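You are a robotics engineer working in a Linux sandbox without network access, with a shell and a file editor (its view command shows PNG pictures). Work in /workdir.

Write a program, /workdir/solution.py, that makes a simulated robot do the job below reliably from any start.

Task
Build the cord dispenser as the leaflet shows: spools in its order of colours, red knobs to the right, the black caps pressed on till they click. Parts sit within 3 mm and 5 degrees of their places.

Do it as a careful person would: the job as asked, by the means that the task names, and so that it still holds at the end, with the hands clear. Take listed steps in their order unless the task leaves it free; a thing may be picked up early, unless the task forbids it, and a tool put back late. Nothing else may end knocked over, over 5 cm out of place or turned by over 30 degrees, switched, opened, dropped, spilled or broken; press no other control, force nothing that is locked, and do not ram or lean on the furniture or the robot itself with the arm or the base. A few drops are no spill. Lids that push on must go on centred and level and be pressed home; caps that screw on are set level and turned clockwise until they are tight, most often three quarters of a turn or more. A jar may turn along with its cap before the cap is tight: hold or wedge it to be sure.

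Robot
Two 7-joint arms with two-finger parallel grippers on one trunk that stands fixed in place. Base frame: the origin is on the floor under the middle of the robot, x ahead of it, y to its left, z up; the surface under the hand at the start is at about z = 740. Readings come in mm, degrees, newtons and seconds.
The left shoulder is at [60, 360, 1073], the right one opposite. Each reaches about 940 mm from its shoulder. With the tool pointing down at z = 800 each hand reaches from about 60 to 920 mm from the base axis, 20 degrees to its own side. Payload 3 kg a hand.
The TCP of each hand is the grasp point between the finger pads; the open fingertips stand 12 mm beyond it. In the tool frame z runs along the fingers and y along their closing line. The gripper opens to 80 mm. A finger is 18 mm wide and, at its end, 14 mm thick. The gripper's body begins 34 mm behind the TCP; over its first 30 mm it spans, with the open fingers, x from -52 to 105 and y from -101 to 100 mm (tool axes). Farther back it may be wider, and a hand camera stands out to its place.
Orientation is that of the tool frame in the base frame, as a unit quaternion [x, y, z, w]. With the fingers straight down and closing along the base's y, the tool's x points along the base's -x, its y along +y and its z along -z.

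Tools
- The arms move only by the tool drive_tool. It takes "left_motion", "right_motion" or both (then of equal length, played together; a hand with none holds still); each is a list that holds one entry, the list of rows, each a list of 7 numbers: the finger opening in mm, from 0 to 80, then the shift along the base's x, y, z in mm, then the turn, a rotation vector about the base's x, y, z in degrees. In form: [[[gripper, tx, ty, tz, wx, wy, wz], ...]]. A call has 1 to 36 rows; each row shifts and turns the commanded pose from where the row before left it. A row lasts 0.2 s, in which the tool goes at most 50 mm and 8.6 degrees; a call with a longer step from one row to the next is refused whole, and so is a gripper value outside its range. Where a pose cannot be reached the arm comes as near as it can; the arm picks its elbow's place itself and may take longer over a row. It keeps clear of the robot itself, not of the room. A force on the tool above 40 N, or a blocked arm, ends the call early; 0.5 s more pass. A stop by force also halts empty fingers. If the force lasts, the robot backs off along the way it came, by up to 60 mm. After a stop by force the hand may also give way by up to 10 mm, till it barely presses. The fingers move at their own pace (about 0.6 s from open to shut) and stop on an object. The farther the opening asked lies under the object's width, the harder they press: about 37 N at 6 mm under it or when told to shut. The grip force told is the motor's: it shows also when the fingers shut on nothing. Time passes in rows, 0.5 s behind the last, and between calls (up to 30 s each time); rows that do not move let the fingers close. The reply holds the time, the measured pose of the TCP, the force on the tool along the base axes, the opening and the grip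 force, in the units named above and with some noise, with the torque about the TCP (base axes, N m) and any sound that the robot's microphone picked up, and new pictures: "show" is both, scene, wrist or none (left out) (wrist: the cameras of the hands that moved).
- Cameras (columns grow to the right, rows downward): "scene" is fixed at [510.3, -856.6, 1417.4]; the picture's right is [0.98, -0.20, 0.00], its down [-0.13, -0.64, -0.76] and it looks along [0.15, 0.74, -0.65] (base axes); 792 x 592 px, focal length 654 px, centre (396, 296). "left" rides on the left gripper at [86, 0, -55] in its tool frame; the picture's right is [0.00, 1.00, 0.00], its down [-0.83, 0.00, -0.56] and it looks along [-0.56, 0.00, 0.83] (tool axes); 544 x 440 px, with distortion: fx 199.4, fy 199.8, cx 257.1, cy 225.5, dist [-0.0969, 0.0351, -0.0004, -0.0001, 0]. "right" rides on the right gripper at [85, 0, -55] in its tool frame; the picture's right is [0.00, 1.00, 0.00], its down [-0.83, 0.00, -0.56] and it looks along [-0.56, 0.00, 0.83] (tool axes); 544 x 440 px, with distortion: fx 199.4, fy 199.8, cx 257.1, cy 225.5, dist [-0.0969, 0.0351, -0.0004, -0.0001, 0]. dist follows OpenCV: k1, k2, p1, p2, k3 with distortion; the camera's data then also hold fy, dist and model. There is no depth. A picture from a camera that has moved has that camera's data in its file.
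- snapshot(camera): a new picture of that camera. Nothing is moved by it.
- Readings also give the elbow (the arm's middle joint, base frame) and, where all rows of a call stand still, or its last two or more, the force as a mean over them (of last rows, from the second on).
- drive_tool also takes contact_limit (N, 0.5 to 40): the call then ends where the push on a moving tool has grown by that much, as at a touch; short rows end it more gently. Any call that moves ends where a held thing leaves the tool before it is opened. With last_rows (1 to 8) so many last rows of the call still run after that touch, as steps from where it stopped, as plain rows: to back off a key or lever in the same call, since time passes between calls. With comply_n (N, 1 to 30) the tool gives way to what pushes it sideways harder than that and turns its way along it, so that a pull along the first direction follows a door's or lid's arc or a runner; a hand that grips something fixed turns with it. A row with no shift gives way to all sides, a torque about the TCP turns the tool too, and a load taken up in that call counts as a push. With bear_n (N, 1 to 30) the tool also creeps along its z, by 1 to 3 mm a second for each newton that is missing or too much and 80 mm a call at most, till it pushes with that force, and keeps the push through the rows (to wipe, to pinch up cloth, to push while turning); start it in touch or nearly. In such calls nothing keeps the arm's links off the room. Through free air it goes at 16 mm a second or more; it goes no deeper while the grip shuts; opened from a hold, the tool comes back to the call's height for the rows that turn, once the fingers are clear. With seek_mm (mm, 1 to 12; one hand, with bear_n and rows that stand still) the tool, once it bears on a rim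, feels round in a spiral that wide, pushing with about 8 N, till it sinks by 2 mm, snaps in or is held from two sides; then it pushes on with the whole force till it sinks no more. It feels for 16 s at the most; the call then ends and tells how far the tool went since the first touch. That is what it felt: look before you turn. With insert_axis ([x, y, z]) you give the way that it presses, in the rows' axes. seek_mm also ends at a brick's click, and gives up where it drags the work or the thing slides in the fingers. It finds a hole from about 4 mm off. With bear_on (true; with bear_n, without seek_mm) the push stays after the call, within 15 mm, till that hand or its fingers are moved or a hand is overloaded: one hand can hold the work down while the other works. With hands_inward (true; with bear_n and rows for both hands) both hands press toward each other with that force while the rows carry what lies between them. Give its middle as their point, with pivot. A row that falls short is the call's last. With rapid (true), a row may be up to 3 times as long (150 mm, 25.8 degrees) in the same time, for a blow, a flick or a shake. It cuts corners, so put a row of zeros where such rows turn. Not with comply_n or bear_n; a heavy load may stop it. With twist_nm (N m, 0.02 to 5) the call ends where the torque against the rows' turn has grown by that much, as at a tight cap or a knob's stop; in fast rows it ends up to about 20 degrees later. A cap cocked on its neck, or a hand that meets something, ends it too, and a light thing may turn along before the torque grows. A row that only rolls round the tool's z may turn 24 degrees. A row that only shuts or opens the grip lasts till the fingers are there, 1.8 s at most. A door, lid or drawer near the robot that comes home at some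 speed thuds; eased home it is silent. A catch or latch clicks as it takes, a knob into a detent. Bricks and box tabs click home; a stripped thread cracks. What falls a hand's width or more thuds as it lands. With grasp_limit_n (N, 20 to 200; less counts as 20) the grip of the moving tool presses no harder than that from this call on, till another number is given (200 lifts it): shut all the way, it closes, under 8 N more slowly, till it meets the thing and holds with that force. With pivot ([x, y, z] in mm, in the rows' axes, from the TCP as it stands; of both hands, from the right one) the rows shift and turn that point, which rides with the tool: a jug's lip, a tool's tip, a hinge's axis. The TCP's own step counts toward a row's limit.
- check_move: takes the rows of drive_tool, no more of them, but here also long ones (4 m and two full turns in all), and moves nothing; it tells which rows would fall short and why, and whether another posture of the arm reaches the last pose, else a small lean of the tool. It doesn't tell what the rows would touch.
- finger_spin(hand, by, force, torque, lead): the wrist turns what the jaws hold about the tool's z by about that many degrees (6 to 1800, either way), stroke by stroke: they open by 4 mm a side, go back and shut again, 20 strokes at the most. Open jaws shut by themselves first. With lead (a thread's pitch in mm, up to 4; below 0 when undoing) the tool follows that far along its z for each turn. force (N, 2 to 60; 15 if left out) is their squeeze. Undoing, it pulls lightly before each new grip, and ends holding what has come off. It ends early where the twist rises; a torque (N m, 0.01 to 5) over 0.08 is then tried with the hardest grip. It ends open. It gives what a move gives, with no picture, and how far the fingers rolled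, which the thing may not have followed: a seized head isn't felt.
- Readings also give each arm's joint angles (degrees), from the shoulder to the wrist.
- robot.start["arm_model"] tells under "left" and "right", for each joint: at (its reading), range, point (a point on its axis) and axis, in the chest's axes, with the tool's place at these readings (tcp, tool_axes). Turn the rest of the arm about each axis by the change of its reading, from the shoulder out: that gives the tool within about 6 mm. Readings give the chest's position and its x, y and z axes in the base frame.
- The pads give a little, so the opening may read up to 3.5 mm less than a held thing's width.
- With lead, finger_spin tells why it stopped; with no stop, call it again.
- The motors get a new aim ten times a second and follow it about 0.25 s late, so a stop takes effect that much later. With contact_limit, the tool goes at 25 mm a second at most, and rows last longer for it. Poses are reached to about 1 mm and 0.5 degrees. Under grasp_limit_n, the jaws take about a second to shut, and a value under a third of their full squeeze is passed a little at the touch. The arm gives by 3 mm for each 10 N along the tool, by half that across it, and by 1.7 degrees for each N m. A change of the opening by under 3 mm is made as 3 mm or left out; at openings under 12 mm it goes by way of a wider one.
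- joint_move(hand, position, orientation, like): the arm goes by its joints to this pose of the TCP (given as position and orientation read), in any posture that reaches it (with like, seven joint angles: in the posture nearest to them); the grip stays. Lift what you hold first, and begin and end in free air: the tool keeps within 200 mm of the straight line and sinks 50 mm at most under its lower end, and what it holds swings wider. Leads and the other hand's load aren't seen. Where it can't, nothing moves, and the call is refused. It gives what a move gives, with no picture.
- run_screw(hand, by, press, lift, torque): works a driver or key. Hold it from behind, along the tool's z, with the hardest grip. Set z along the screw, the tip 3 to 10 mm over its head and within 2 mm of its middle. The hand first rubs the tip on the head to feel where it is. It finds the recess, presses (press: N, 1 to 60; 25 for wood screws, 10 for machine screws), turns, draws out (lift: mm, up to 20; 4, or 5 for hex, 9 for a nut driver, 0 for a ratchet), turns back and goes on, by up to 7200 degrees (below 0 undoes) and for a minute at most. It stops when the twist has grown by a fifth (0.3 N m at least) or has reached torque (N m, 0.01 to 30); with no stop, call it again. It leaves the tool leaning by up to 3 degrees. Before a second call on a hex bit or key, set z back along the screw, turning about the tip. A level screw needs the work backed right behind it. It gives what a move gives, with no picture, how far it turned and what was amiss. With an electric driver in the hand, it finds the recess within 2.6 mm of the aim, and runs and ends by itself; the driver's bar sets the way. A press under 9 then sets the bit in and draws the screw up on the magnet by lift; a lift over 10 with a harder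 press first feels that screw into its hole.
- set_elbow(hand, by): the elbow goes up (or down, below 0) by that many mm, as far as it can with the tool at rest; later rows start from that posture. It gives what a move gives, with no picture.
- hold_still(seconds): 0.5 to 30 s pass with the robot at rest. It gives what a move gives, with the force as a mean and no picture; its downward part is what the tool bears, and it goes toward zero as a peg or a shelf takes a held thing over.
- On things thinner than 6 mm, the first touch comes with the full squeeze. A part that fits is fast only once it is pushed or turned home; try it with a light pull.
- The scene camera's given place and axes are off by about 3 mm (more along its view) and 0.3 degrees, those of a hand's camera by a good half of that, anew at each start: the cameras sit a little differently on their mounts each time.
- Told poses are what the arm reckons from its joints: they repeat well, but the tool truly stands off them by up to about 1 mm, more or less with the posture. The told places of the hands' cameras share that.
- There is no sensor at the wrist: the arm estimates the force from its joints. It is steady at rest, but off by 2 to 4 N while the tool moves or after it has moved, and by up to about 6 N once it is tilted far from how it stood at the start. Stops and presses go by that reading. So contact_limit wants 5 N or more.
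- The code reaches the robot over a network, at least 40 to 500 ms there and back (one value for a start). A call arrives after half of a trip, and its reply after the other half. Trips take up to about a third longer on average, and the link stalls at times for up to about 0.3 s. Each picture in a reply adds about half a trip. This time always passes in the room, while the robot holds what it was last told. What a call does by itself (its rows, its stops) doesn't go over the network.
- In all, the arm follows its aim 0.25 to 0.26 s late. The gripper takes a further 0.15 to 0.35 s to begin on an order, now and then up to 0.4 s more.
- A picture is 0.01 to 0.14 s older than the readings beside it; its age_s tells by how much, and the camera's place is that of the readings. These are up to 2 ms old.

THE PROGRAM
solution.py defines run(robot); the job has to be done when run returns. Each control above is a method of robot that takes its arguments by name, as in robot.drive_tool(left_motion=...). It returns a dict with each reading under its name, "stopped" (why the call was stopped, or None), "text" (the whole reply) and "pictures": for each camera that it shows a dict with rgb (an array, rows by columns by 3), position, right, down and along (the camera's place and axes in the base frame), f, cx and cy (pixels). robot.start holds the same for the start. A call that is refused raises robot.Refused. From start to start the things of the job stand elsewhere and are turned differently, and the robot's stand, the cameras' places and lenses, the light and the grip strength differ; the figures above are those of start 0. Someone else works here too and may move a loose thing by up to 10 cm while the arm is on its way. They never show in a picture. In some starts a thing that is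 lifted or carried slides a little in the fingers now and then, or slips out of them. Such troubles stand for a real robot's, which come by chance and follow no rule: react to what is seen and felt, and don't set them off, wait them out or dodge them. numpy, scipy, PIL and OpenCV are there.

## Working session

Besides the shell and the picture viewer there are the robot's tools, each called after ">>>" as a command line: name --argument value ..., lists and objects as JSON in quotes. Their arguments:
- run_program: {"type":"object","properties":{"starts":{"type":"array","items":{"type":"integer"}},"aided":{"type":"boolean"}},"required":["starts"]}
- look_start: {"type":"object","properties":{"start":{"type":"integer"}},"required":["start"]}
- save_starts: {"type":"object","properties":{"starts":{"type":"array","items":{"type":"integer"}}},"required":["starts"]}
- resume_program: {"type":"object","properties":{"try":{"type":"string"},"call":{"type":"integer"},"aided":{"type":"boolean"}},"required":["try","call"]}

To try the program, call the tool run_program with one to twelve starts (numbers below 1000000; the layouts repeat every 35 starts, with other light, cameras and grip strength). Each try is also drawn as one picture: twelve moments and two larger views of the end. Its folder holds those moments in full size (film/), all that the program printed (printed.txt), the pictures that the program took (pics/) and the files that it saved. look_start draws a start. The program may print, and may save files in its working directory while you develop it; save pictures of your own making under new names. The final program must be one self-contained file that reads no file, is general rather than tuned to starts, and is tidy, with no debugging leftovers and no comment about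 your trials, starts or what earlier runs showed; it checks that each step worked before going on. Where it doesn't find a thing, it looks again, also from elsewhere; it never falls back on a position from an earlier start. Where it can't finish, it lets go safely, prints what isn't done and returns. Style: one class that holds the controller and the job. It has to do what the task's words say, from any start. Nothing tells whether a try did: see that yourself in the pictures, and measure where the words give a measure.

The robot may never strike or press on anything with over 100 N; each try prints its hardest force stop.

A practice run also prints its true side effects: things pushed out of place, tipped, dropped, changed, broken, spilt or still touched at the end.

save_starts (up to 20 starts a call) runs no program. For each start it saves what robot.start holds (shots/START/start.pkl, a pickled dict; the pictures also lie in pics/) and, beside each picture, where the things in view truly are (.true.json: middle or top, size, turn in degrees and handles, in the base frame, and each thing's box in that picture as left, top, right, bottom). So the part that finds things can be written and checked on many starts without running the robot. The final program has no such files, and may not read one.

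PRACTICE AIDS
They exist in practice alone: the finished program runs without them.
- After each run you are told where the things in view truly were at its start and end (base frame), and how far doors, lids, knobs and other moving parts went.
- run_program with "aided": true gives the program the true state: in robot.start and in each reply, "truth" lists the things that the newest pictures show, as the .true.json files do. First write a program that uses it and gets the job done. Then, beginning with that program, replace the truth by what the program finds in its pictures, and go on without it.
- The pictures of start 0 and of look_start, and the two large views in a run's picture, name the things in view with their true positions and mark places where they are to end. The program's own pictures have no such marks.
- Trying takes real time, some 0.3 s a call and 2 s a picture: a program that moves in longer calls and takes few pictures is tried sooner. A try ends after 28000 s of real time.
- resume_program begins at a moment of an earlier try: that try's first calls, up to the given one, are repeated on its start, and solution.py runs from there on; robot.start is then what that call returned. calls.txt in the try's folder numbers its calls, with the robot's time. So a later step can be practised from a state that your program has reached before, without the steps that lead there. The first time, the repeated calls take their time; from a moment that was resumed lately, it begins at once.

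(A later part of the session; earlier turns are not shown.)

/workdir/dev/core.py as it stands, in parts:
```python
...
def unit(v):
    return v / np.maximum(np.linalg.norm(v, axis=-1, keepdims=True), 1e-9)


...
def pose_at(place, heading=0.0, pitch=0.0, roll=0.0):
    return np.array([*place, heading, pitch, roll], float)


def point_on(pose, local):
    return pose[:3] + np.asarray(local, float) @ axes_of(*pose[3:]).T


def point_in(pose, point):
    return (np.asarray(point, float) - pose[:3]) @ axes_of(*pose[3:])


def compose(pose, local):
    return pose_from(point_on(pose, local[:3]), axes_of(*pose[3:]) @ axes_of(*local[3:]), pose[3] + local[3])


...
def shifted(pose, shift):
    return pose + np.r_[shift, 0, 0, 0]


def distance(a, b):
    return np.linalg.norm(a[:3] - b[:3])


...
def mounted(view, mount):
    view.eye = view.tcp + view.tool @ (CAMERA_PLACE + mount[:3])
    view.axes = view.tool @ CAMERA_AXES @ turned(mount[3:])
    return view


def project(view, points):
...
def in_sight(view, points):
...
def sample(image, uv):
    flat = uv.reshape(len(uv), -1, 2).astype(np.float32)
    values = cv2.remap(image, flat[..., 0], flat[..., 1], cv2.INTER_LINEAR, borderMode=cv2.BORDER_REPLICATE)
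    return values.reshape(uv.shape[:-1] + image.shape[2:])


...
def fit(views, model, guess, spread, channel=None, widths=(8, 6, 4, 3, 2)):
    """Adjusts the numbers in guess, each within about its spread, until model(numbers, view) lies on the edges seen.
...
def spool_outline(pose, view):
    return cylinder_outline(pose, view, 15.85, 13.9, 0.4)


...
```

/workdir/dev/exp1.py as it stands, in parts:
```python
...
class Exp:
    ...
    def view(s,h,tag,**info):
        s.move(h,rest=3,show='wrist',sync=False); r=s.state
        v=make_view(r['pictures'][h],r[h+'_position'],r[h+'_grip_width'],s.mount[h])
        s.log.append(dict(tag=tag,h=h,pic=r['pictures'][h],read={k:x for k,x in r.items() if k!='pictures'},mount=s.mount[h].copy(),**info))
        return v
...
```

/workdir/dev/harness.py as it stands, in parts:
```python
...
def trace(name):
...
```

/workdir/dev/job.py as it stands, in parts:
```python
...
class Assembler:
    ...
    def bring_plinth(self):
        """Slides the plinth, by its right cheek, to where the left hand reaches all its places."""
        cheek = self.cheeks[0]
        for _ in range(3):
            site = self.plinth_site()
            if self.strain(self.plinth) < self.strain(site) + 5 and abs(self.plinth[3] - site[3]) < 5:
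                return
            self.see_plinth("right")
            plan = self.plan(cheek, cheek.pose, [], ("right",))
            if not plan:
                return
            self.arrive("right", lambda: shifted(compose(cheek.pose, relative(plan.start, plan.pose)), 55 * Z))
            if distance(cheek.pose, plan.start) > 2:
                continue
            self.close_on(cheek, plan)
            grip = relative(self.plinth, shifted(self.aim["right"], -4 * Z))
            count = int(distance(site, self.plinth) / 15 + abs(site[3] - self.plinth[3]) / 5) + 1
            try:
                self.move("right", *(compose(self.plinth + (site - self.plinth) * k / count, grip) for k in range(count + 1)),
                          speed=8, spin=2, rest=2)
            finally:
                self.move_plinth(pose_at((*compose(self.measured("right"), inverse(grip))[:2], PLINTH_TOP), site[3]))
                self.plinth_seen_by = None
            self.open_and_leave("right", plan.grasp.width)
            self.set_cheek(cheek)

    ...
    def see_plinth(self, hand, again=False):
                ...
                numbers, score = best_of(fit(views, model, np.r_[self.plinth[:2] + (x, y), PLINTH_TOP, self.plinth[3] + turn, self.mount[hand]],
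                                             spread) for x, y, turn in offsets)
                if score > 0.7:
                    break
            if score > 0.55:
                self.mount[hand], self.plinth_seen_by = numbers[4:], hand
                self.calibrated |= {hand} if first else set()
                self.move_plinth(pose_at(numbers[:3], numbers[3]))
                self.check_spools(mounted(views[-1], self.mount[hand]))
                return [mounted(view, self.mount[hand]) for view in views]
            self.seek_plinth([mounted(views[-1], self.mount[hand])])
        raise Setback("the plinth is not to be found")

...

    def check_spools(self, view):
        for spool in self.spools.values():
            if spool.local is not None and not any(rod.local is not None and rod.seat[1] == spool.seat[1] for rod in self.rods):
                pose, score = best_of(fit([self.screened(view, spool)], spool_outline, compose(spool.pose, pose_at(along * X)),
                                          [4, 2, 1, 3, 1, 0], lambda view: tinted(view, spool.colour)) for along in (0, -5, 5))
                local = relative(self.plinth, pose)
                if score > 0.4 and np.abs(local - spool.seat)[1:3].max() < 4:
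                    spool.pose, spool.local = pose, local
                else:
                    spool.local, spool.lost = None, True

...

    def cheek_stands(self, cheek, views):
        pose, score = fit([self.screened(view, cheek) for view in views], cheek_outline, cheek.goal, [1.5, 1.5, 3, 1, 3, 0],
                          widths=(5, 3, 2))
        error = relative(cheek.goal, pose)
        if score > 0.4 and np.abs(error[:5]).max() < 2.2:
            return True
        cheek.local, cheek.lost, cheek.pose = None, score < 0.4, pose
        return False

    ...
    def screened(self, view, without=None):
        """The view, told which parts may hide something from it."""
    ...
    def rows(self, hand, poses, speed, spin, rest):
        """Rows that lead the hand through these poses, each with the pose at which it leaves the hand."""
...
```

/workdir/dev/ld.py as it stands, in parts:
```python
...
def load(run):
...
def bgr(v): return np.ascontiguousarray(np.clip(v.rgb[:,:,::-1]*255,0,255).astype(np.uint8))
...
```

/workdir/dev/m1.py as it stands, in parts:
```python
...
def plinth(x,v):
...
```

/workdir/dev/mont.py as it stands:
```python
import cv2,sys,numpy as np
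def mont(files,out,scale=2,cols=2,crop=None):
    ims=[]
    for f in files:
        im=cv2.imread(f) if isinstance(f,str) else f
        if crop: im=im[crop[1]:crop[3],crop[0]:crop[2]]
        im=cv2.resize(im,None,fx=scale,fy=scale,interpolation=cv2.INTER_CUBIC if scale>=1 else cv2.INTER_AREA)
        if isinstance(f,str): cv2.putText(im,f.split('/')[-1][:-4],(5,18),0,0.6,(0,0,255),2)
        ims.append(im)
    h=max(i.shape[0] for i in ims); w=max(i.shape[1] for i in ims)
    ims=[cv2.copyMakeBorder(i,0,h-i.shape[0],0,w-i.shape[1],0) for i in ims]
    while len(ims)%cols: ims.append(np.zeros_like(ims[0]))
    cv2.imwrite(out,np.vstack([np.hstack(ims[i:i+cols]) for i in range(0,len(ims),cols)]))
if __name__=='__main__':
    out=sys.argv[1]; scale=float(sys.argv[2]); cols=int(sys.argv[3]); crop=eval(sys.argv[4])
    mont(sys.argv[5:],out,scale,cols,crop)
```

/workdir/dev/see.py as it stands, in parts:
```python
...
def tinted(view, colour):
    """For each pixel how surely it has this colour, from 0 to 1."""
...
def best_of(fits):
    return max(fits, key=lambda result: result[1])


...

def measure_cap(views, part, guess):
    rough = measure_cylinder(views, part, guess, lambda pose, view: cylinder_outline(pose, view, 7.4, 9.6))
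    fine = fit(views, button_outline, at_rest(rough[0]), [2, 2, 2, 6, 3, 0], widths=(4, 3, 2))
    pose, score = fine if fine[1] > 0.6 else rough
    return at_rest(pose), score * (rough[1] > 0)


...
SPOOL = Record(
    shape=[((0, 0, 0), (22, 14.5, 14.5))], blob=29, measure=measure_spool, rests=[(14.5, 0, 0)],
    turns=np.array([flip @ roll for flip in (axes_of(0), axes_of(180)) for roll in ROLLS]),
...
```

```bash
cd /workdir; sed -n '28,175p' runs/021_start0/trace.txt | grep -v "measure \[" | grep -v "examine\|^.\{12\} *= \[ *[0-9]" | cut -c1-250
```

```text
  29   69.3   = right
  32   74.1  plinth_stays v10
  32   74.1   = True
  32   74.1  note_slide v10
  32   74.1   measure_slide v10 -> [[0. 0. 0. 0. 0. 0.] 0.00]
  32   74.1   =  held-gripped [ 0.  0.  0.  0. -0.  0.] true-est [-0.8 -0.3  0.2] yaw -86.0 tilt 0
  32   74.1  ease_in right [ 755.5 -208.4  792.5    4.2    8.     0. ]
  39   88.3  let_go [ 755.8 -208.4  781.7    4.2    0.     0. ] [73.5  0.  13.7 90.   0.   0. ]
  41   92.9  see_plinth right
  45  102.1   = [v11 v12] plinth [ 750.7 -134.3  768.3  -86. ] true-est [-0.7  0.3 -0. ] 
  45  102.1  cheek_stands right cheek [v11 v12]
  45  102.1   = True
  45  102.1 bring_plinth 
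  47  105.8  plinth_stays v13
  47  105.8   = True
  47  105.8  close_on right cheek plan(right [ 0.  0. 11.  0.  8.  0.] at [ 755.8 -207.6  793.     4.     8.     0. ] cost 12)
  58  125.5   =  w 8.9
  61  135.3  set_cheek right cheek
  61  135.3   see_plinth right
  65  144.5    = [v14 v15] plinth [656.2 -73.2 768.3 -90.6] true-est [-1.2  0.2 -0.4] 
  65  144.5   see_plinth right
  69  154.9    = [v16 v17] plinth [656.2 -73.2 768.1 -90.6] true-est [-1.2  0.2 -0.4] 
  69  154.9   cheek_stands right cheek [v16 v17]
  69  154.9    = True
  71  158.7  plinth_stays v18
  71  158.7   = True
  71  158.7  close_on right cheek plan(right [ 0.  0. 11.  0.  8.  0.] at [ 655.5 -146.7  792.8   -0.6    8.     0. ] cost 13)
  82  178.4   =  w 8.9
  85  185.2  set_cheek right cheek
  85  185.2   see_plinth right
  89  194.4    = [v19 v20] plinth [649.7 -71.1 768.1 -90.8] true-est [-0.7  0.1 -0.2] 
  89  194.4   see_plinth right
  93  204.9    = [v21 v22] plinth [649.7 -71.2 768.3 -90.8] true-est [-0.7  0.2 -0.2] 
  93  204.9   cheek_stands right cheek [v21 v22]
  93  204.9    = True
  93  204.9 set_cheek left cheek
  93  204.9  fetch left cheek [right left] [[-73.5   0.   13.7  90.    0.    0. ]]
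  93  204.9   locate left cheek
  97  216.1    =  [ 787.  -451.8  781.     2.9    0.     0. ] true-est [-1.  -0.1  0. ] yaw -87.0 tilt 0
  97  216.1   close_on left cheek plan(right [ 0.  0. 11.  0.  8.  0.] at [ 787.  -451.8  792.     2.9    8.     0. ] cost 12)
 107  235.7    =  w 8.9
 108  237.3   measure_slide v25 -> [[ 0.3 -0.3  1.2 -0.2  3.   0. ] 0.84]
 109  239.3   = right
 113  248.2  plinth_stays v26
 113  248.2   = True
 113  248.2  note_slide v26
 113  248.2   measure_slide v26 -> [[0. 0. 0. 0. 0. 0.] 0.00]
 113  248.2   =  held-gripped [0. 0. 0. 0. 0. 0.] true-est [-0.4 -0.7  1. ] yaw -91.0 tilt 0
 113  248.2  ease_in right [651.2   2.3 793.1  -0.8   8.    0. ]
 117  257.8  let_go [650.7   2.3 782.   -0.8   0.    0. ] [-73.5   0.   13.7  90.    0.    0. ]
 119  262.3  see_plinth right
 123  271.4   = [v27 v28] plinth [649.9 -72.3 768.5 -91. ] true-est [-0.9  0.3 -0. ] 
 123  271.4  cheek_stands left cheek [v27 v28]
 123  271.4   = True
 123  271.4 set_spool green spool
 123  271.4  bring_plinth 
 123  271.4  see_plinth left
 131  289.9   = [v29 v30 v31] plinth [649.1 -72.1 768.3 -90.9] true-est [-0.1  0.1 -0.1] 
 131  289.9  fetch green spool [left right] [[-45.7  28.   14.5   0.    0.    0. ]]
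 131  289.9   locate green spool
 136  300.4    =  [705.   80.5 765.2  90.8   0.    0. ] true-est [-0.5  0.  -0.2] yaw 0.0 tilt 90
 136  300.4   close_on green spool plan(left [0. 0. 6. 0. 0. 0.] at [704.6  80.5 771.2 -89.2   0.    4. ] cost 5)
 143  313.4    =  w 27.7
 144  314.9   measure_slide v34 -> [[-2.3  0.1  2.4  0.3 -2.7  0. ] 0.78]
 145  316.9   = left
 149  322.8  plinth_stays v35
 149  322.8   = True
 149  322.8  note_slide v35
 149  322.8   measure_slide v35 -> [[-2.2 -0.1  2.4 -0.  -2.5  0. ] 1.00]
 149  322.8   =  held-gripped [0. 0. 0. 0. 0. 0.] true-est [ 0.8 -0.4  1.1] yaw -5.0 tilt 90
 152  329.5  let_go [677.8 -26.9 782.8 -90.9   0.    0. ] [-45.7  28.   14.5   0.    0.    0. ]
 154  333.6  see_plinth left
 158  341.6   = [v36 v37] plinth [649.  -72.3 768.5 -90.9] true-est [-0.   0.3 -0.1] green [-44.1  28.8  14.   -3.1]
 158  341.6 set_spool purple spool
 158  341.6  bring_plinth 
 158  341.6  fetch purple spool [left right] [[45.7 28.  14.5  0.   0.   0. ]]
 158  341.6   locate purple spool
 162  351.2    =  [767.1 160.5 765.1  91.5   0.    0. ] true-est [-0.5  0.1 -0.1] yaw -179.0 tilt 90
 162  351.2   close_on purple spool plan(left [0. 0. 6. 0. 0. 0.] at [767.1 160.5 771.1 -88.5   0.    0. ] cost 1)
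 166  360.1    =  w 27.9
 167  361.7   measure_slide v40 -> [[14.   0.8 -4.4 -1.2 -9.9  0. ] 0.72]
 168  363.7   = left
 172  371.4  plinth_stays v41
 172  371.4   = True
 172  371.4  note_slide v41
 172  371.4   measure_slide v41 -> [[-2.3 -0.   1.8 -0.  -3.1  0. ] 1.00]
 172  371.4   =  held-gripped [0. 0. 0. 0. 0. 0.] true-est [0.6 0.2 0.2] yaw 177.0 tilt 90
 178  382.6  let_go [ 676.3 -118.4  783.   -90.9    0.     0. ] [45.7 28.  14.5  0.   0.   0. ]
 180  386.7  see_plinth left
 184  396.2   = [v42 v43] plinth [649.1 -72.4 768.4 -90.9] true-est [-0.1  0.4 -0.1] green [-44.   28.7  14.1  -2.9] purple [46.4 30.3 11.1  0.8]
 184  396.2 set_spool blue spool
 184  396.2  bring_plinth 
 184  396.2  fetch blue spool [left right] [[ 0.  28.  14.5  0.   0.   0. ]]
 184  396.2   locate blue spool
 188  406.0    =  [828.9 161.7 765.1  91.1   0.    0. ] true-est [-0.7 -0.1 -0.1] yaw -179.0 tilt 90
 188  406.0   close_on blue spool plan(left [0. 0. 6. 0. 0. 0.] at [828.5 161.7 771.  -88.9   0.    4. ] cost 6)
 197  422.1    =  w 27.7
 198  423.6   measure_slide v46 -> [[ 12.   -0.3   0.7   0.1 -23.1   0. ] 0.80]
 199  425.7   = left
 203  433.0  plinth_stays v47
 203  433.0   = True
 203  433.0  note_slide v47
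 203  433.0   measure_slide v47 -> [[-2.6 -0.   2.6  0.3 -3.5  0. ] 0.94]
 203  433.0   =  held-gripped [ 0.  0.  0.  0. -0.  0.] true-est [ 1.4 -0.7  1.3] yaw 109.0 tilt 90
 207  439.9    left [678.3 -73.5 816.6 -90.8  -0.    0.2] F [0.2, -2.0, 0.6] w 27.7 stopped in row 5 (left hand): the force on the tool changed by as much 
 210  444.8    left [677.3 -75.2 816.5 -91.    0.2   0. ] F [0.7, -0.6, 0.1] w 27.7 stopped in row 5 (left hand): the force on the tool changed by as much 
 214  452.5  let_go [677.  -74.  782.9 -90.9   0.    0. ] [ 1.2 28.  14.5  0.   0.   0. ]
 216  456.6  see_plinth left
 220  464.5   = [v48 v49] plinth [648.9 -72.3 768.3 -91. ] true-est [ 0.1  0.3 -0. ] green [-44.   28.8  14.   -2.7] blue [ 0.7 29.9 12.3 -0.5]
 220  464.5 set_spool purple spool
 220  464.5  bring_plinth 
 220  464.5  fetch purple spool [left right] [[45.7 28.  14.5  0.   0.   0. ]]
 220  464.5   locate purple spool
 224  473.8    =  [ 676.  -118.9  782.5  -90.8    0.     0. ] true-est [ 0.1  0.  -0.5] yaw 179.0 tilt 90
 224  473.8   close_on purple spool plan(left [0. 0. 6. 0. 0. 0.] at [ 676.  -118.9  788.5  -90.8    0.     0. ] cost 1)
 229  484.6    =  w 27.9
 230  486.1   measure_slide v52 -> [[-2.3  0.1  1.3  0.5 -2.7  0. ] 0.72]
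 231  488.1   = left
 235  493.2  plinth_stays v53
 235  493.2   = True
 235  493.2  note_slide v53
 235  493.2   measure_slide v53 -> [[-2.1  0.1  1.  -0.  -3.1  0. ] 1.00]
 235  493.2   =  held-gripped [ 0.  0.  0.  0. -0.  0.] true-est [ 0.8 -0.1 -0.2] yaw 179.0 tilt 90
 237  498.3  let_go [ 676.2 -118.6  782.8  -91.     0.     0. ] [45.8 28.  14.5  0.   0.   0. ]
 239  502.8  see_plinth left
 243  510.7   = [v54 v55] plinth [649.1 -72.3 768.3 -90.9] true-est [-0.1  0.3 -0.1] green [-43.7  28.3  14.6  -3.6] blue [ 0.6 31.2 11.2 -0.7] purple [47.3 30.4 11.   0.5]
 243  510.7 set_spool orange spool
 243  510.7  bring_plinth 
 243  510.7  fetch orange spool [left right] [[  0.  -28.   14.5   0.    0.    0. ]]
 243  510.7   locate orange spool
```

```bash
cd /workdir; grep -n "set_spool\|SETBACK\|^.\{12\} *set_rod" runs/021_start0/trace.txt | cut -c1-100 | head -40; grep "plinth \[" runs/021_start0/trace.txt | sed -n '14,24p' | cut -c1-330; cat > w/a.py <<'E'
import sys; sys.path.insert(0,'/workdir/dev')
from ld import *
d=load('021_start0')
ids=[i for i,e in enumerate(d) if e['tag']=='see_plinth' and e['h']=='left' and 700<e['call']]
print(ids[:10])
ims=[]
for i in ids[:2]:
    v=d[i]['v']; ims.append(cv2.resize(bgr(v)[90:350,130:390],None,fx=2,fy=2,interpolation=cv2.INTER_CUBIC))
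mont(ims,'w/o.png',1,2)
E
python3 w/a.py
```

```text
85: 123  271.4 set_spool green spool
107: 158  341.6 set_spool purple spool
127: 184  396.2 set_spool blue spool
149: 220  464.5 set_spool purple spool
169: 243  510.7 set_spool orange spool
189: 270  565.3 set_spool red spool
225: 330  701.4 set_spool yellow spool
255: 379  813.4 set_spool red spool
275: 406  864.8 set_spool red spool
295: 430  912.1 set_spool red spool
316: 462  971.0 set_spool orange spool
336: 487 1020.0 set_spool orange spool
356: 509 1065.2 set_spool orange spool
376: 531 1110.5 set_spool yellow spool
396: 556 1159.6 set_spool orange spool
418: 589 1226.9 set_rod first rod
422: 595 1242.3  set_spool green spool
444: 627 1307.7  set_spool blue spool
464: 650 1354.2  set_spool purple spool
484: 675 1405.4  set_spool purple spool
506: 709 1478.5  set_spool green spool
528: 741 1543.8  set_spool blue spool
550: 778 1611.9  SETBACK the spools do not stay in their places
552: 780 1614.6 set_rod first rod
556: 786 1629.3  set_spool green spool
560: 792 1645.3  set_spool blue spool
580: 814 1690.2  set_spool purple spool
600: 840 1742.4  set_spool green spool
620: 868 1797.0  set_spool purple spool
640: 894 1848.2  set_spool blue spool
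660: 919 1897.8  SETBACK the spools do not stay in their places
662: 921 1900.4 set_rod first rod
666: 927 1915.1  set_spool blue spool
688: 958 1980.8  set_spool purple spool
708: 981 2027.0  set_spool blue spool
728:1003 2072.1  set_spool purple spool
748:1028 2121.9  set_spool blue spool
768:1049 2166.3  set_spool purple spool
788:1074 2215.2  SETBACK the spools do not stay in their places
790:1076 2219.3 set_rod first rod
 318  675.3   = [v69 v70] plinth [649.7 -72.4 768.4 -91. ] true-est [-0.7  0.4 -0. ] green [-43.7  28.9  13.3  -5. ]
 330  701.4   = [v72 v73] plinth [649.8 -72.3 768.3 -91. ] true-est [-0.8  0.3  0. ] red [-45.2 -27.5  15.4  -1.6] green [-43.9  29.8  12.7  -4.9]
 336  718.5   = [v74 v75] plinth [649.  -72.3 768.6 -90.9] true-est [-0.   0.3 -0.1] red [-44.5 -30.   16.5  -0. ] green [-43.9  28.9  13.8  -4.3]
 379  813.4   = [v86 v87] plinth [649.1 -72.4 768.4 -91. ] true-est [-0.1  0.4 -0. ] red [-43.7 -29.8  17.5  -1.5] yellow [ 46.2 -24.6  14.2  -0.2] green [-43.6  28.6  14.3  -4.3]
 406  864.8   = [v92 v93] plinth [648.8 -72.1 768.5 -90.6] true-est [ 0.2  0.1 -0.4] red [-43.4 -29.5  15.8   0.3] green [-43.3  28.3  14.4  -4.1]
 430  912.1   = [v98 v99] plinth [648.4 -72.  768.4 -90.4] true-est [-0.4  0.   0.4] red [-43.3 -26.8  15.   -1.1] green [-43.5  28.3  14.5  -4.1]
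 460  968.4   = [v104 v105] plinth [648.1 -72.1 768.5 -90.5] true-est [-0.1  0.1  0.5] red [-44.5 -26.2  15.6  -1.1] green [-43.5  28.1  14.5  -3.6]
 487 1020.0   = [v110 v111] plinth [648.9 -72.1 768.5 -90.2] true-est [0.1 0.1 0.2] red [-44.6 -26.6  16.   -0.8] orange [  2.3 -24.   12.3  -2.7] green [-43.4  28.1  14.7  -4.2]
 509 1065.2   = [v116 v117] plinth [649.  -72.1 768.5 -90.1] true-est [0.  0.1 0.1] red [-44.5 -26.6  16.   -1.1] green [-43.4  28.   14.6  -3.9]
 531 1110.5   = [v122 v123] plinth [648.9 -72.1 768.4 -90.1] true-est [0.1 0.1 0.1] red [-44.4 -26.2  16.2  -0.8] orange [  2.  -24.6  12.9  -3.1] green [-43.1  28.3  14.8  -4.3]
 556 1159.6   = [v128 v129] plinth [649.7 -72.1 768.4 -89.8] true-est [ 0.3  0.1 -0.2] red [-44.7 -26.8  16.1  -1. ] yellow [ 46.9 -25.7  14.9   0.4] green [-43.3  27.6  14.7  -3.8]
[169, 170, 175, 176, 181, 182, 185, 186, 191, 192]
```

View /workdir/w/o.png

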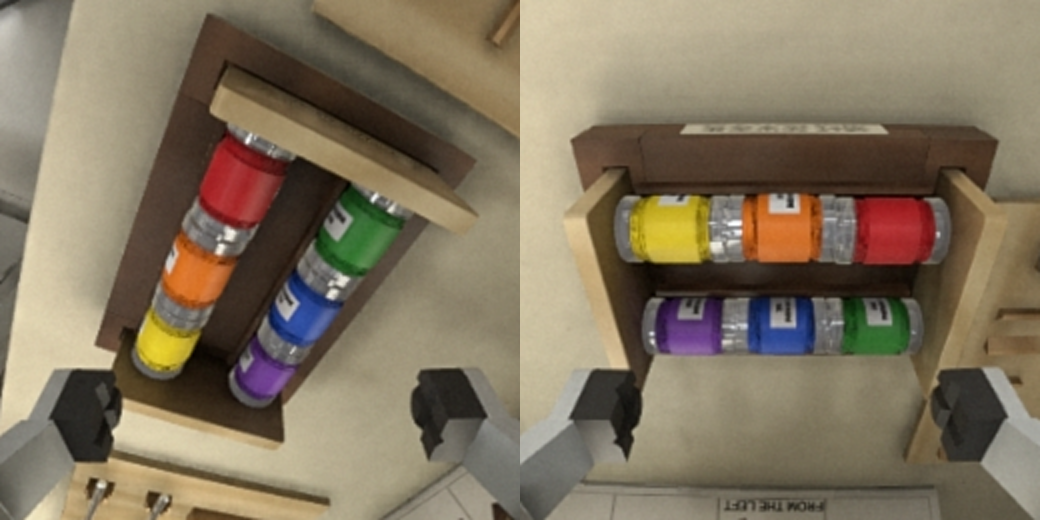

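```bash
cd /workdir; cat > w/a.py <<'E'
import sys; sys.path.insert(0,'/workdir/dev')
from ld import *
NAMES=dict(cherry='red',canary='yellow',iris='purple',fern='green',cobalt='blue',tangerine='orange')
d=load('021_start0')
ids=[i for i,e in enumerate(d[:-2]) if e['tag']=='see_plinth' and d[i+1]['tag']=='see_plinth' and d[i+2]['tag']!='see_plinth' and e['call']>150]
res={}
for i in ids[:40]:
    views=[d[i]['v'],d[i+1]['v']]; P=d[i+2]['plinth']
    T={NAMES[t['name'].split()[0]]:t for t in d[i+1]['truth'] if 'cord spool' in t['name']}
    on={c:t for c,t in T.items() if t['centre'][2]>775}
    for c,t in on.items():
        tl=point_in(P,t['centre']); seat=pose_at((45.7*round(tl[0]/45.7),28*np.sign(tl[1]),14.5))
        bl=[(compose(P,pose_at((s*73.5,0,13.7),90)),CHEEK_HALF+.5) for s in (1,-1)]+[(pose_at(u['centre'],P[3]),np.array((20.5,13,13))) for k,u in on.items() if k!=c]
        for v in views: v.blocks=bl
        for name,vs,sp in (('2free',views,[4,3,3,3,0,0]),('2fix',views,[4,0,0,0,0,0]),('1fix',views[1:],[4,0,0,0,0,0]),('2tight',views,[4,.3,.3,0,0,0])):
            pose,score=best_of(fit(vs,lambda l,v:spool_outline(compose(P,l),v),shifted(seat,a*X),sp,lambda v:tinted(v,c)) for a in (0,-5,5))
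            res.setdefault((name,d[i]['h'],c),[]).append(np.r_[pose[:3]-tl,pose[3],score])
for k in sorted(res):
    r=np.array(res[k]); print(k,len(r),'mean',r.mean(0),'min',r.min(0),'max',r.max(0))
E
python3 w/a.py
```

```text
('1fix', 'left', 'blue') 36 mean [0.04 0.31 0.74 0.   0.7 ] min [-0.68 -0.87 -0.38  0.    0.33] max [0.65 1.12 1.12 0.   0.78]
('1fix', 'left', 'green') 38 mean [0.62 0.05 0.67 0.   0.85] min [-0.08 -0.76 -0.29  0.    0.79] max [1.11 0.68 1.12 0.   0.89]
('1fix', 'left', 'orange') 34 mean [ 0.03  0.08 -2.35  0.    0.51] min [ -5.06  -0.63 -90.09   0.     0.07] max [0.84 0.93 1.04 0.   0.67]
('1fix', 'left', 'purple') 37 mean [-0.29  0.19  0.91  0.    0.65] min [-0.99 -0.73  0.62  0.    0.5 ] max [0.47 1.1  1.12 0.   0.78]
('1fix', 'left', 'red') 33 mean [0.71 0.12 0.39 0.   0.56] min [ 0.26 -0.9  -0.29  0.    0.52] max [1.04 0.82 1.12 0.   0.74]
('1fix', 'left', 'yellow') 32 mean [-0.19  0.29  0.9   0.    0.55] min [-0.69 -0.72  0.62  0.    0.5 ] max [0.26 0.93 1.11 0.   0.63]
('1fix', 'right', 'blue') 2 mean [0.14 1.14 0.84 0.   0.38] min [-1.21  0.73  0.75  0.    0.38] max [1.49 1.54 0.92 0.   0.38]
('1fix', 'right', 'green') 2 mean [0.64 0.71 0.34 0.   0.61] min [ 0.32  0.51 -0.25  0.    0.61] max [0.95 0.91 0.92 0.   0.61]
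('1fix', 'right', 'orange') 2 mean [-0.37  1.15  0.34  0.    0.37] min [-0.41  0.74 -0.08  0.    0.33] max [-0.33  1.55  0.75  0.    0.41]
('1fix', 'right', 'purple') 2 mean [ -0.46   0.74 -44.66   0.     0.26] min [ -0.67   0.54 -90.25   0.     0.  ] max [-0.25  0.94  0.92  0.    0.53]
('1fix', 'right', 'red') 2 mean [ -0.19   0.82 -44.16   0.     0.34] min [ -1.13   0.72 -89.08   0.     0.17] max [0.75 0.91 0.75 0.   0.52]
('1fix', 'right', 'yellow') 1 mean [-0.1   1.17  0.75  0.    0.54] min [-0.1   1.17  0.75  0.    0.54] max [-0.1   1.17  0.75  0.    0.54]
('2fix', 'left', 'blue') 36 mean [-0.35  0.31  0.74  0.    0.66] min [-0.87 -0.87 -0.38  0.    0.29] max [0.24 1.12 1.12 0.   0.74]
('2fix', 'left', 'green') 38 mean [0.12 0.05 0.67 0.   0.65] min [-0.6  -0.76 -0.29  0.    0.51] max [0.66 0.68 1.12 0.   0.76]
('2fix', 'left', 'orange') 34 mean [-0.38  0.08 -2.35  0.    0.37] min [ -5.06  -0.63 -90.09   0.     0.  ] max [0.15 0.93 1.04 0.   0.48]
('2fix', 'left', 'purple') 37 mean [-0.63  0.19  0.91  0.    0.56] min [-1.31 -0.73  0.62  0.    0.  ] max [0.07 1.1  1.12 0.   0.72]
('2fix', 'left', 'red') 33 mean [0.29 0.12 0.39 0.   0.47] min [-0.1  -0.9  -0.29  0.    0.26] max [0.71 0.82 1.12 0.   0.54]
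('2fix', 'left', 'yellow') 32 mean [-0.36  0.29  0.9   0.    0.55] min [-0.81 -0.72  0.62  0.    0.46] max [-0.03  0.93  1.11  0.    0.59]
('2fix', 'right', 'blue') 2 mean [0.71 1.14 0.84 0.   0.35] min [0.44 0.73 0.75 0.   0.35] max [0.98 1.54 0.92 0.   0.35]
('2fix', 'right', 'green') 2 mean [0.64 0.71 0.34 0.   0.  ] min [ 0.32  0.51 -0.25  0.    0.  ] max [0.95 0.91 0.92 0.   0.  ]
('2fix', 'right', 'orange') 2 mean [0.4  1.15 0.34 0.   0.32] min [-0.03  0.74 -0.08  0.    0.3 ] max [0.84 1.55 0.75 0.   0.33]
('2fix', 'right', 'purple') 2 mean [ -0.14   0.74 -44.66   0.     0.28] min [ -0.67   0.54 -90.25   0.     0.  ] max [0.4  0.94 0.92 0.   0.56]
('2fix', 'right', 'red') 2 mean [ -0.16   0.82 -44.16   0.     0.26] min [ -1.13   0.72 -89.08   0.     0.  ] max [0.82 0.91 0.75 0.   0.52]
('2fix', 'right', 'yellow') 1 mean [0.29 1.17 0.75 0.   0.52] min [0.29 1.17 0.75 0.   0.52] max [0.29 1.17 0.75 0.   0.52]
('2free', 'left', 'blue') 36 mean [ 0.    0.99 -0.68  1.18  0.73] min [-0.62 -0.39 -1.62 -1.22  0.33] max [0.58 1.53 1.82 2.5  0.78]
('2free', 'left', 'green') 38 mean [ 0.2   1.37 -0.84 -0.43  0.76] min [-0.42  0.84 -1.83 -1.45  0.68] max [ 0.66  1.99 -0.1   0.74  0.82]
('2free', 'left', 'orange') 34 mean [-0.13  2.06 -2.38  2.22  0.54] min [ -0.93  -2.56 -91.26 -13.88   0.  ] max [0.74 2.61 1.35 3.31 0.65]
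('2free', 'left', 'purple') 37 mean [-0.02  0.85 -0.69  1.62  0.72] min [-0.87  0.25 -2.03  0.55  0.  ] max [ 0.89  3.19 -0.19  2.94  0.8 ]
('2free', 'left', 'red') 33 mean [ 0.31  0.45 -0.95  0.08  0.6 ] min [-0.18 -0.7  -1.8  -2.01  0.54] max [ 0.66  2.   -0.15  1.04  0.7 ]
('2free', 'left', 'yellow') 32 mean [-0.25  1.68  0.85  1.73  0.66] min [-0.76  0.95  0.21  0.84  0.52] max [0.29 2.29 1.34 2.71 0.76]
('2free', 'right', 'blue') 2 mean [ 0.55  1.47  0.53 -1.13  0.37] min [-0.62  0.45 -0.97 -1.27  0.35] max [ 1.71  2.5   2.03 -0.99  0.38]
('2free', 'right', 'green') 2 mean [-0.42  3.84 -3.04 -3.67  0.  ] min [-0.81  3.61 -3.73 -4.04  0.  ] max [-0.03  4.08 -2.35 -3.3   0.  ]
('2free', 'right', 'orange') 2 mean [ 0.03  3.52 -0.14 -2.7   0.5 ] min [-0.12  3.51 -0.94 -2.96  0.48] max [ 0.18  3.52  0.66 -2.44  0.52]
('2free', 'right', 'purple') 2 mean [ -0.23   1.04 -45.32  -0.96   0.29] min [ -0.67   0.54 -90.25  -1.93   0.  ] max [ 0.22  1.54 -0.4   0.    0.58]
('2free', 'right', 'red') 2 mean [ -0.31   0.92 -44.32   0.45   0.26] min [ -1.13   0.86 -88.77   0.13   0.  ] max [0.51 0.98 0.12 0.77 0.52]
('2free', 'right', 'yellow') 1 mean [ 0.34  2.48  0.8  -1.06  0.59] min [ 0.34  2.48  0.8  -1.06  0.59] max [ 0.34  2.48  0.8  -1.06  0.59]
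('2tight', 'left', 'blue') 36 mean [-0.05  0.59 -0.11  0.    0.74] min [-0.62 -0.28 -1.12  0.    0.33] max [0.45 1.23 0.95 0.   0.8 ]
('2tight', 'left', 'green') 38 mean [ 0.18  0.82 -0.18  0.    0.75] min [-0.53  0.37 -1.34  0.    0.64] max [0.69 1.3  0.46 0.   0.82]
('2tight', 'left', 'orange') 34 mean [-0.2   1.76 -2.46  0.    0.52] min [ -5.11  -0.08 -90.41   0.     0.  ] max [0.36 2.34 1.03 0.   0.61]
('2tight', 'left', 'purple') 37 mean [-0.1   0.44 -0.1   0.    0.73] min [-0.73 -0.14 -0.6   0.    0.  ] max [0.65 1.04 1.   0.   0.83]
('2tight', 'left', 'red') 33 mean [ 0.26  0.26 -0.61  0.    0.58] min [-0.17 -0.67 -1.41  0.    0.52] max [0.54 1.25 0.12 0.   0.72]
('2tight', 'left', 'yellow') 32 mean [-0.06  1.27  0.57  0.    0.58] min [-0.56  0.65  0.    0.    0.54] max [0.37 1.89 1.02 0.   0.61]
('2tight', 'right', 'blue') 2 mean [0.89 1.04 1.16 0.   0.35] min [0.54 0.75 0.88 0.   0.35] max [1.24 1.33 1.44 0.   0.35]
('2tight', 'right', 'green') 2 mean [0.6  0.69 0.16 0.   0.  ] min [ 0.28  0.49 -0.42  0.    0.  ] max [0.92 0.89 0.74 0.   0.  ]
('2tight', 'right', 'orange') 2 mean [0.24 2.83 0.29 0.   0.48] min [-0.05  2.57 -0.2   0.    0.48] max [0.53 3.09 0.78 0.   0.48]
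('2tight', 'right', 'purple') 2 mean [ -0.24   0.93 -45.11   0.     0.26] min [ -0.67   0.54 -90.25   0.     0.  ] max [0.19 1.33 0.03 0.   0.53]
('2tight', 'right', 'red') 2 mean [ -0.23   0.91 -44.35   0.     0.27] min [ -1.13   0.72 -89.07   0.     0.  ] max [0.68 1.09 0.37 0.   0.54]
('2tight', 'right', 'yellow') 1 mean [0.29 2.3  0.67 0.   0.63] min [0.29 2.3  0.67 0.   0.63] max [0.29 2.3  0.67 0.   0.63]
```

```bash
cd /workdir; sed -n '189,254p' runs/021_start0/trace.txt | grep -v "measure \[" | grep -v "examine\|plinth_stays\|= True\|^.\{12\} *= \[ *[0-9]" | cut -c1-220
```

```text
 270  565.3 set_spool red spool
 270  565.3  bring_plinth 
 270  565.3  fetch red spool [left right] [[-45.7 -28.   14.5   0.    0.    0. ]]
 270  565.3   locate red spool
 274  575.5    =  [769.4  80.8 765.4  90.9   0.    0. ] true-est [-0.8  0.4 -0.4] yaw -180.0 tilt 90
 274  575.5   close_on red spool plan(right [ 0.  0.  4. 90.  0.  0.] at [768.   80.8 769.1   0.9  20.    0. ] cost 53)
 283  597.7    =  w 44.5
 284  599.2   measure_slide v64 -> [[ 1.8 -0.1 -0.2 -0.3  0.3  0. ] 0.67]
 285  601.2   set_down [777.  -70.  754.5   0.    0.    0. ]
 289  610.2    note_slide v65
 289  610.2     measure_slide v65 -> [[1.4 0.  0.  0.1 0.2 0. ] 0.78]
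 289  610.2     =  held-gripped [0. 0. 0. 0. 0. 0.] true-est [-0.2 -0.1  1.5] yaw 92.0 tilt 90
 295  620.4      right [776.  -71.5 764.   89.9  15.    0.3] F [0.4, -0.9, 0.8] w 44.5 stopped in row 5 (right hand): the force on the tool changed by as muc 
 295  620.4    let_go [777.  -70.  754.5   0.    0.    0. ]
 297  624.7   locate red spool
 303  640.6    =  [778.4 -69.5 754.9  -1.    0.    0. ] true-est [ 0.6 -0.5  0.1] yaw 90.0 tilt 90
 303  640.6   close_on red spool plan(right [0. 0. 6. 0. 0. 0.] at [778.4 -69.5 760.9  -1.    0.    0. ] cost 25)
 311  660.5    =  w 27.9
 312  662.0   measure_slide v68 -> [[-5.   0.2  1.7  0.6 -2.5  0. ] 0.72]
 313  664.1   = right
 313  664.1  see_plinth right
 318  675.3   = [v69 v70] plinth [649.7 -72.4 768.4 -91. ] true-est [-0.7  0.4 -0. ] green [-43.7  28.9  13.3  -5. ]
 321  682.6  note_slide v71
 321  682.6   measure_slide v71 -> [[-1.  -0.2 -0.5  0.  -1.   0. ] 1.00]
 321  682.6   =  held-gripped [ 0.  0.  0.  0. -0.  0.] true-est [ 0.1  0.5 -1. ] yaw -175.0 tilt 90
 324  689.2  let_go [622.5 -26.2 782.9 -91.    0.    0. ] [-45.7 -28.   14.5   0.    0.    0. ]
 326  693.5  see_plinth right
 330  701.4   = [v72 v73] plinth [649.8 -72.3 768.3 -91. ] true-est [-0.8  0.3  0. ] red [-45.2 -27.5  15.4  -1.6] green [-43.9  29.8  12.7  -4.9]
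 330  701.4 set_spool yellow spool
 330  701.4  bring_plinth 
 330  701.4  see_plinth left
 336  718.5   = [v74 v75] plinth [649.  -72.3 768.6 -90.9] true-est [-0.   0.3 -0.1] red [-44.5 -30.   16.5  -0. ] green [-43.9  28.9  13.8  -4.3]
 336  718.5  fetch yellow spool [left right] [[ 45.7 -28.   14.5   0.    0.    0. ]]
 336  718.5   locate yellow spool
 342  730.7    survey 0
 348  746.1     = [v79 v80 v81]
 352  761.2    =  [831.4 146.  765.9  91.5   0.    0. ] true-est [-1.   0.5  0.1] yaw -179.0 tilt 90
 352  761.2   close_on yellow spool plan(left [0. 0. 6. 0. 0. 0.] at [830.8 146.  771.9 -88.5   0.    6. ] cost 7)
 359  774.2    =  w 27.9
 360  775.7   measure_slide v84 -> [[-3.6 -0.1  1.6 -0.1 -2.7  0. ] 0.74]
 361  777.8   = left
 367  789.8  note_slide v85
 367  789.8   measure_slide v85 -> [[-0.4  0.1 -0.2 -0.2 -1.2  0. ] 1.00]
 367  789.8   =  held-gripped [ 0.  0.  0.  0. -0.  0.] true-est [ 0.2 -0.6 -0.9] yaw 179.0 tilt 90
 373  801.1  let_go [ 620.3 -117.6  783.1  -90.9    0.     0. ] [ 45.7 -28.   14.5   0.    0.    0. ]
 375  805.3  see_plinth left
 379  813.4   = [v86 v87] plinth [649.1 -72.4 768.4 -91. ] true-est [-0.1  0.4 -0. ] red [-43.7 -29.8  17.5  -1.5] yellow [ 46.2 -24.6  14.2  -0.2] green [-43.6  28.6  14.3  -4.3]
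```

```bash
cd /workdir; cat > w/hist.py <<'E'
import sys,pickle,numpy as np
d=pickle.load(open(f'/workdir/runs/{sys.argv[1]}/data.pkl','rb'))
lo,hi=(int(sys.argv[2]),int(sys.argv[3])) if len(sys.argv)>3 else (0,1e9)
seen={}
for i,e in enumerate(d):
    for t in e['read'].get('truth') or []:
        c=np.array(t['centre']); L=seen.setdefault(t['name'],[])
        if not any(np.abs(c-o).max()<1.5 for o in L):
            if L and lo<=e['call']<=hi and (len(sys.argv)<5 or any(k in t['name'] for k in sys.argv[4:])): print(f"v{i} call {e['call']} {t['name']} {c} yaw {t['yaw']} tilt {t['tilt']}")
            L.append(c)
E
python3 w/hist.py 021_start0 0 400 board canary cap cherry
```

```text
v0 call 2 rod cap [644.  80. 761.] yaw 180.0 tilt 90
v34 call 144 cherry cord spool [769.  80. 765.] yaw 1.0 tilt 90
v34 call 144 rod cap [646. 159. 761.] yaw -180.0 tilt 90
v34 call 144 rod cap [648.  80. 761.] yaw 0.0 tilt 90
v34 call 144 spool board [742. 120. 749.] yaw -89.0 tilt 0
v58 call 253 canary cord spool [831.  80. 765.] yaw -180.0 tilt 90
v58 call 253 rod cap [648. 160. 761.] yaw -180.0 tilt 90
v62 call 272 canary cord spool [831. 145. 766.] yaw -179.0 tilt 90
v65 call 289 cherry cord spool [776. -70. 786.] yaw 92.0 tilt 90
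v66 call 301 cherry cord spool [779. -70. 755.] yaw 90.0 tilt 90
v69 call 316 cherry cord spool [636. -97. 872.] yaw 157.0 tilt 90
v70 call 318 cherry cord spool [621. -73. 872.] yaw 91.0 tilt 90
v71 call 321 cherry cord spool [623. -26. 830.] yaw -175.0 tilt 90
v72 call 328 cherry cord spool [621. -26. 782.] yaw 179.0 tilt 90
v84 call 360 rod cap [650.  81. 761.] yaw 180.0 tilt 90
v84 call 360 spool board [744. 120. 749.] yaw -90.0 tilt 0
v85 call 367 canary cord spool [ 620. -118.  830.] yaw 179.0 tilt 90
v86 call 377 canary cord spool [ 621. -118.  782.] yaw 179.0 tilt 90
v91 call 394 cherry cord spool [622. -28. 829.] yaw -180.0 tilt 90
```

```bash
cd /workdir; python3 - <<'E'
s=open('dev/see.py').read()
s=s.replace("shape=[((0, 0, 0), (22, 14.5, 14.5))], blob=29","shape=[((0, 0, 0), (22, 14.5, 9)), ((0, 0, 0), (22, 9, 14.5))], blob=29")
s=s.replace('''def measure_cap(views''','''def coverage(view, colour, pose, half, radius):
    """How much of the side of a cylinder here has this colour; None if too little of it is in sight."""
    eye = point_in(pose, view.eye)
    angles = np.arctan2(eye[2], eye[1]) + np.linspace(-1, 1, 9)
    points = point_on(pose, [(x, radius * np.cos(a), radius * np.sin(a)) for x in np.linspace(-half, half, 9) for a in angles])
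    points = points[in_sight(view, points)]
    return sample(tinted(view, colour), project(view, points)).mean() if len(points) > 45 else None


def measure_cap(views''')
open('dev/see.py','w').write(s)
s=open('dev/job.py').read()
a=s.index("    def check_spools"); b=s.index("    def cheek_stands")
s=s[:a]+'''    def check_spools(self, views):
        """Sees whether the spools that were laid are still there, and where along their rows."""
        for spool in self.spools.values():
            if spool.local is None or any(rod.local is not None and rod.seat[1] == spool.seat[1] for rod in self.rods):
                continue
            shares = [coverage(self.screened(view, spool), spool.colour, spool.pose, 12, 13.9) for view in views]
            clear = [view for view, share in zip(views, shares) if share is not None]
            if clear and max(share or 0 for share in shares) < 0.3:
                spool.local, spool.lost = None, True
            elif clear:
                local, score = best_of(
                    fit(clear, lambda local, view: spool_outline(compose(self.plinth, local), view), shifted(spool.local, along * X),
                        [4, 0.3, 0.3, 0, 0, 0], lambda view: tinted(view, spool.colour)) for along in (0, -5, 5))
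                if score > 0.4:
                    spool.local = pose_at((local[0], *spool.seat[1:3]))
                    spool.pose = compose(self.plinth, spool.local)

    def seated(self, spool):
        return spool.local is not None and abs(spool.local[0] - spool.seat[0]) < 2.3

'''+s[b:]
s=s.replace('''                self.check_spools(mounted(views[-1], self.mount[hand]))
                return [mounted(view, self.mount[hand]) for view in views]
''','''                views = [mounted(view, self.mount[hand]) for view in views]
                self.check_spools(views)
                return views
''')
s=s.replace('''            count = int(distance(site, self.plinth) / 15''','''            site = shifted(site, 4 * unit(site[:3] - self.plinth[:3]))
            count = int(distance(site, self.plinth) / 15''')
open('dev/job.py','w').write(s)
E
python3 -c "import solution"
```

```text
(no output)
```

>>> run_program --starts '[0]' --aided true

```text
start 0: the program ran to its end; ended at 955 s after 408 calls; force stops 0; side effects: none; picture: runs/022_start0/film.png
truly, at the start (base frame, mm): dispenser plinth middle [749.0, -135.0, 757.0], turned -86.0 degrees; dispenser cheek middle [783.0, -372.0, 781.0], turned -87.0 degrees; dispenser cheek middle [786.0, -452.0, 781.0], turned -87.0 degrees; cherry cord spool middle [767.0, 80.0, 765.0], turned 0.0 degrees; tangerine cord spool middle [705.0, 160.0, 765.0], turned 0.0 degrees; canary cord spool middle [829.0, 80.0, 765.0], turned 0.0 degrees; fern cord spool middle [705.0, 80.0, 765.0], turned 0.0 degrees; cobalt cord spool middle [829.0, 160.0, 765.0], turned 0.0 degrees; iris cord spool middle [767.0, 160.0, 765.0], turned 0.0 degrees; spool rod middle [634.0, -419.0, 767.0],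 turned -177.0 degrees; spool rod middle [689.0, -417.0, 767.0], turned -177.0 degrees; rod cap middle [644.0, 160.0, 761.0], turned 180.0 degrees; rod cap middle [644.0, 80.0, 761.0], turned 180.0 degrees; spool board middle [740.0, 120.0, 749.0], turned -90.0 degrees; rod board middle [730.0, -414.0, 753.0], turned -87.0 degrees; spool pack middle [622.0, 375.0, 759.0], turned -95.0 degrees
truly, at the end (base frame, mm): dispenser plinth middle [650.0, -70.0, 757.0], turned -92.0 degrees; dispenser cheek middle [648.0, -145.0, 782.0], turned -91.0 degrees; dispenser cheek middle [653.0, 4.0, 782.0], turned -92.0 degrees; cherry cord spool middle [764.0, -39.0, 755.0], turned -51.0 degrees; tangerine cord spool middle [623.0, -70.0, 782.0], turned -2.0 degrees; canary cord spool middle [621.0, -116.0, 782.0], turned -2.0 degrees; fern cord spool middle [680.0, -26.0, 783.0], turned -2.0 degrees; cobalt cord spool middle [679.0, -71.0, 783.0], turned 178.0 degrees; iris cord spool middle [677.0, -118.0, 782.0], turned -2.0 degrees; spool rod middle [634.0, -419.0, 767.0], turned -177.0 degrees; spool rod middle [689.0, -417.0, 767.0], turned -177.0 degrees; rod cap middle [649.0, 161.0, 761.0], turned 179.0 degrees; rod cap middle [648.0, 81.0, 761.0], turned 180.0 degrees; calculator middle [350.0, -630.0, 810.0], turned 174.0 degrees; spool pack middle [622.0, 375.0, 759.0], turned -95.0 degrees; spool pack middle [622.0, 469.0, 759.0], turned -86.0 degrees
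Could not lay the front row of spools: no way to grip the red spool. Not done: lay the front row of spools; thread the first rod; thread the second rod; press on the first cap; press on the second cap; centre the first rod; centre the second rod.
worst 346.7 far 5  ['231:the red spool slipped out of the fingers', '239:no way to grip the red spool', '246:no way to grip the red spool', '329:the red spool slipped out of the fingers', '337:no way to grip the red spool', '343:no way to grip the red spool']
```

```bash
cd /workdir; cat > w/tr.sh <<'E'
#!/bin/bash
# tr.sh run from to
awk -v a=${2:-0} -v b=${3:-99999} '$1+0>=a && $1+0<=b' /workdir/runs/$1/trace.txt | grep -v "measure \[\|examine \|plinth_stays v\|= True\|^.\{12\} *= \[ *[0-9]\|note_slide v\|bring_plinth $" | cut -c1-${4:-200}
E
chmod +x w/tr.sh; grep -n "set_\|SETBACK" runs/022_start0/trace.txt | cut -c1-100 | head -50
```

```text
15:   8   23.9 set_cheek right cheek
44:  57  129.3  set_cheek right cheek
51:  65  148.9 set_cheek left cheek
73:  94  213.1 set_spool green spool
95: 128  284.5 set_spool purple spool
115: 154  340.4 set_spool blue spool
137: 185  401.5 set_spool orange spool
157: 215  461.3 set_spool red spool
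168: 229  497.6   set_down [812.  -70.  754.5   0.    0.    0. ]
171: 231  502.4    SETBACK the red spool slipped out of the fingers
173: 233  505.5 set_spool red spool
181: 239  521.1   SETBACK no way to grip the red spool
183: 241  529.2 set_spool red spool
191: 246  540.3   SETBACK no way to grip the red spool
193: 248  548.6 set_spool yellow spool
209: 274  611.8   set_down [765.1  82.5 769.1  92.7   0.    0. ]
231: 312  683.2 set_spool red spool
242: 326  714.1   set_down [817.7  86.4 780.7 100.8  12.2   0. ]
245: 329  718.5    SETBACK the red spool slipped out of the fingers
247: 331  722.3 set_spool red spool
255: 337  733.6   SETBACK no way to grip the red spool
257: 339  743.0 set_spool red spool
265: 343  753.4   SETBACK no way to grip the red spool
267: 345  763.0 set_spool red spool
275: 350  775.8   SETBACK no way to grip the red spool
277: 352  785.4 set_spool red spool
285: 357  797.4   SETBACK no way to grip the red spool
287: 359  806.8 set_spool red spool
295: 363  817.6   SETBACK no way to grip the red spool
297: 365  826.8 set_spool red spool
305: 369  838.5   SETBACK no way to grip the red spool
307: 371  847.2 set_spool red spool
315: 376  859.7   SETBACK no way to grip the red spool
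317: 378  868.6 set_spool red spool
325: 383  879.7   SETBACK no way to grip the red spool
327: 385  888.3 set_spool red spool
335: 389  898.3   SETBACK no way to grip the red spool
337: 391  907.6 set_spool red spool
345: 395  918.1   SETBACK no way to grip the red spool
347: 397  927.2 set_spool red spool
355: 401  937.7   SETBACK no way to grip the red spool
```

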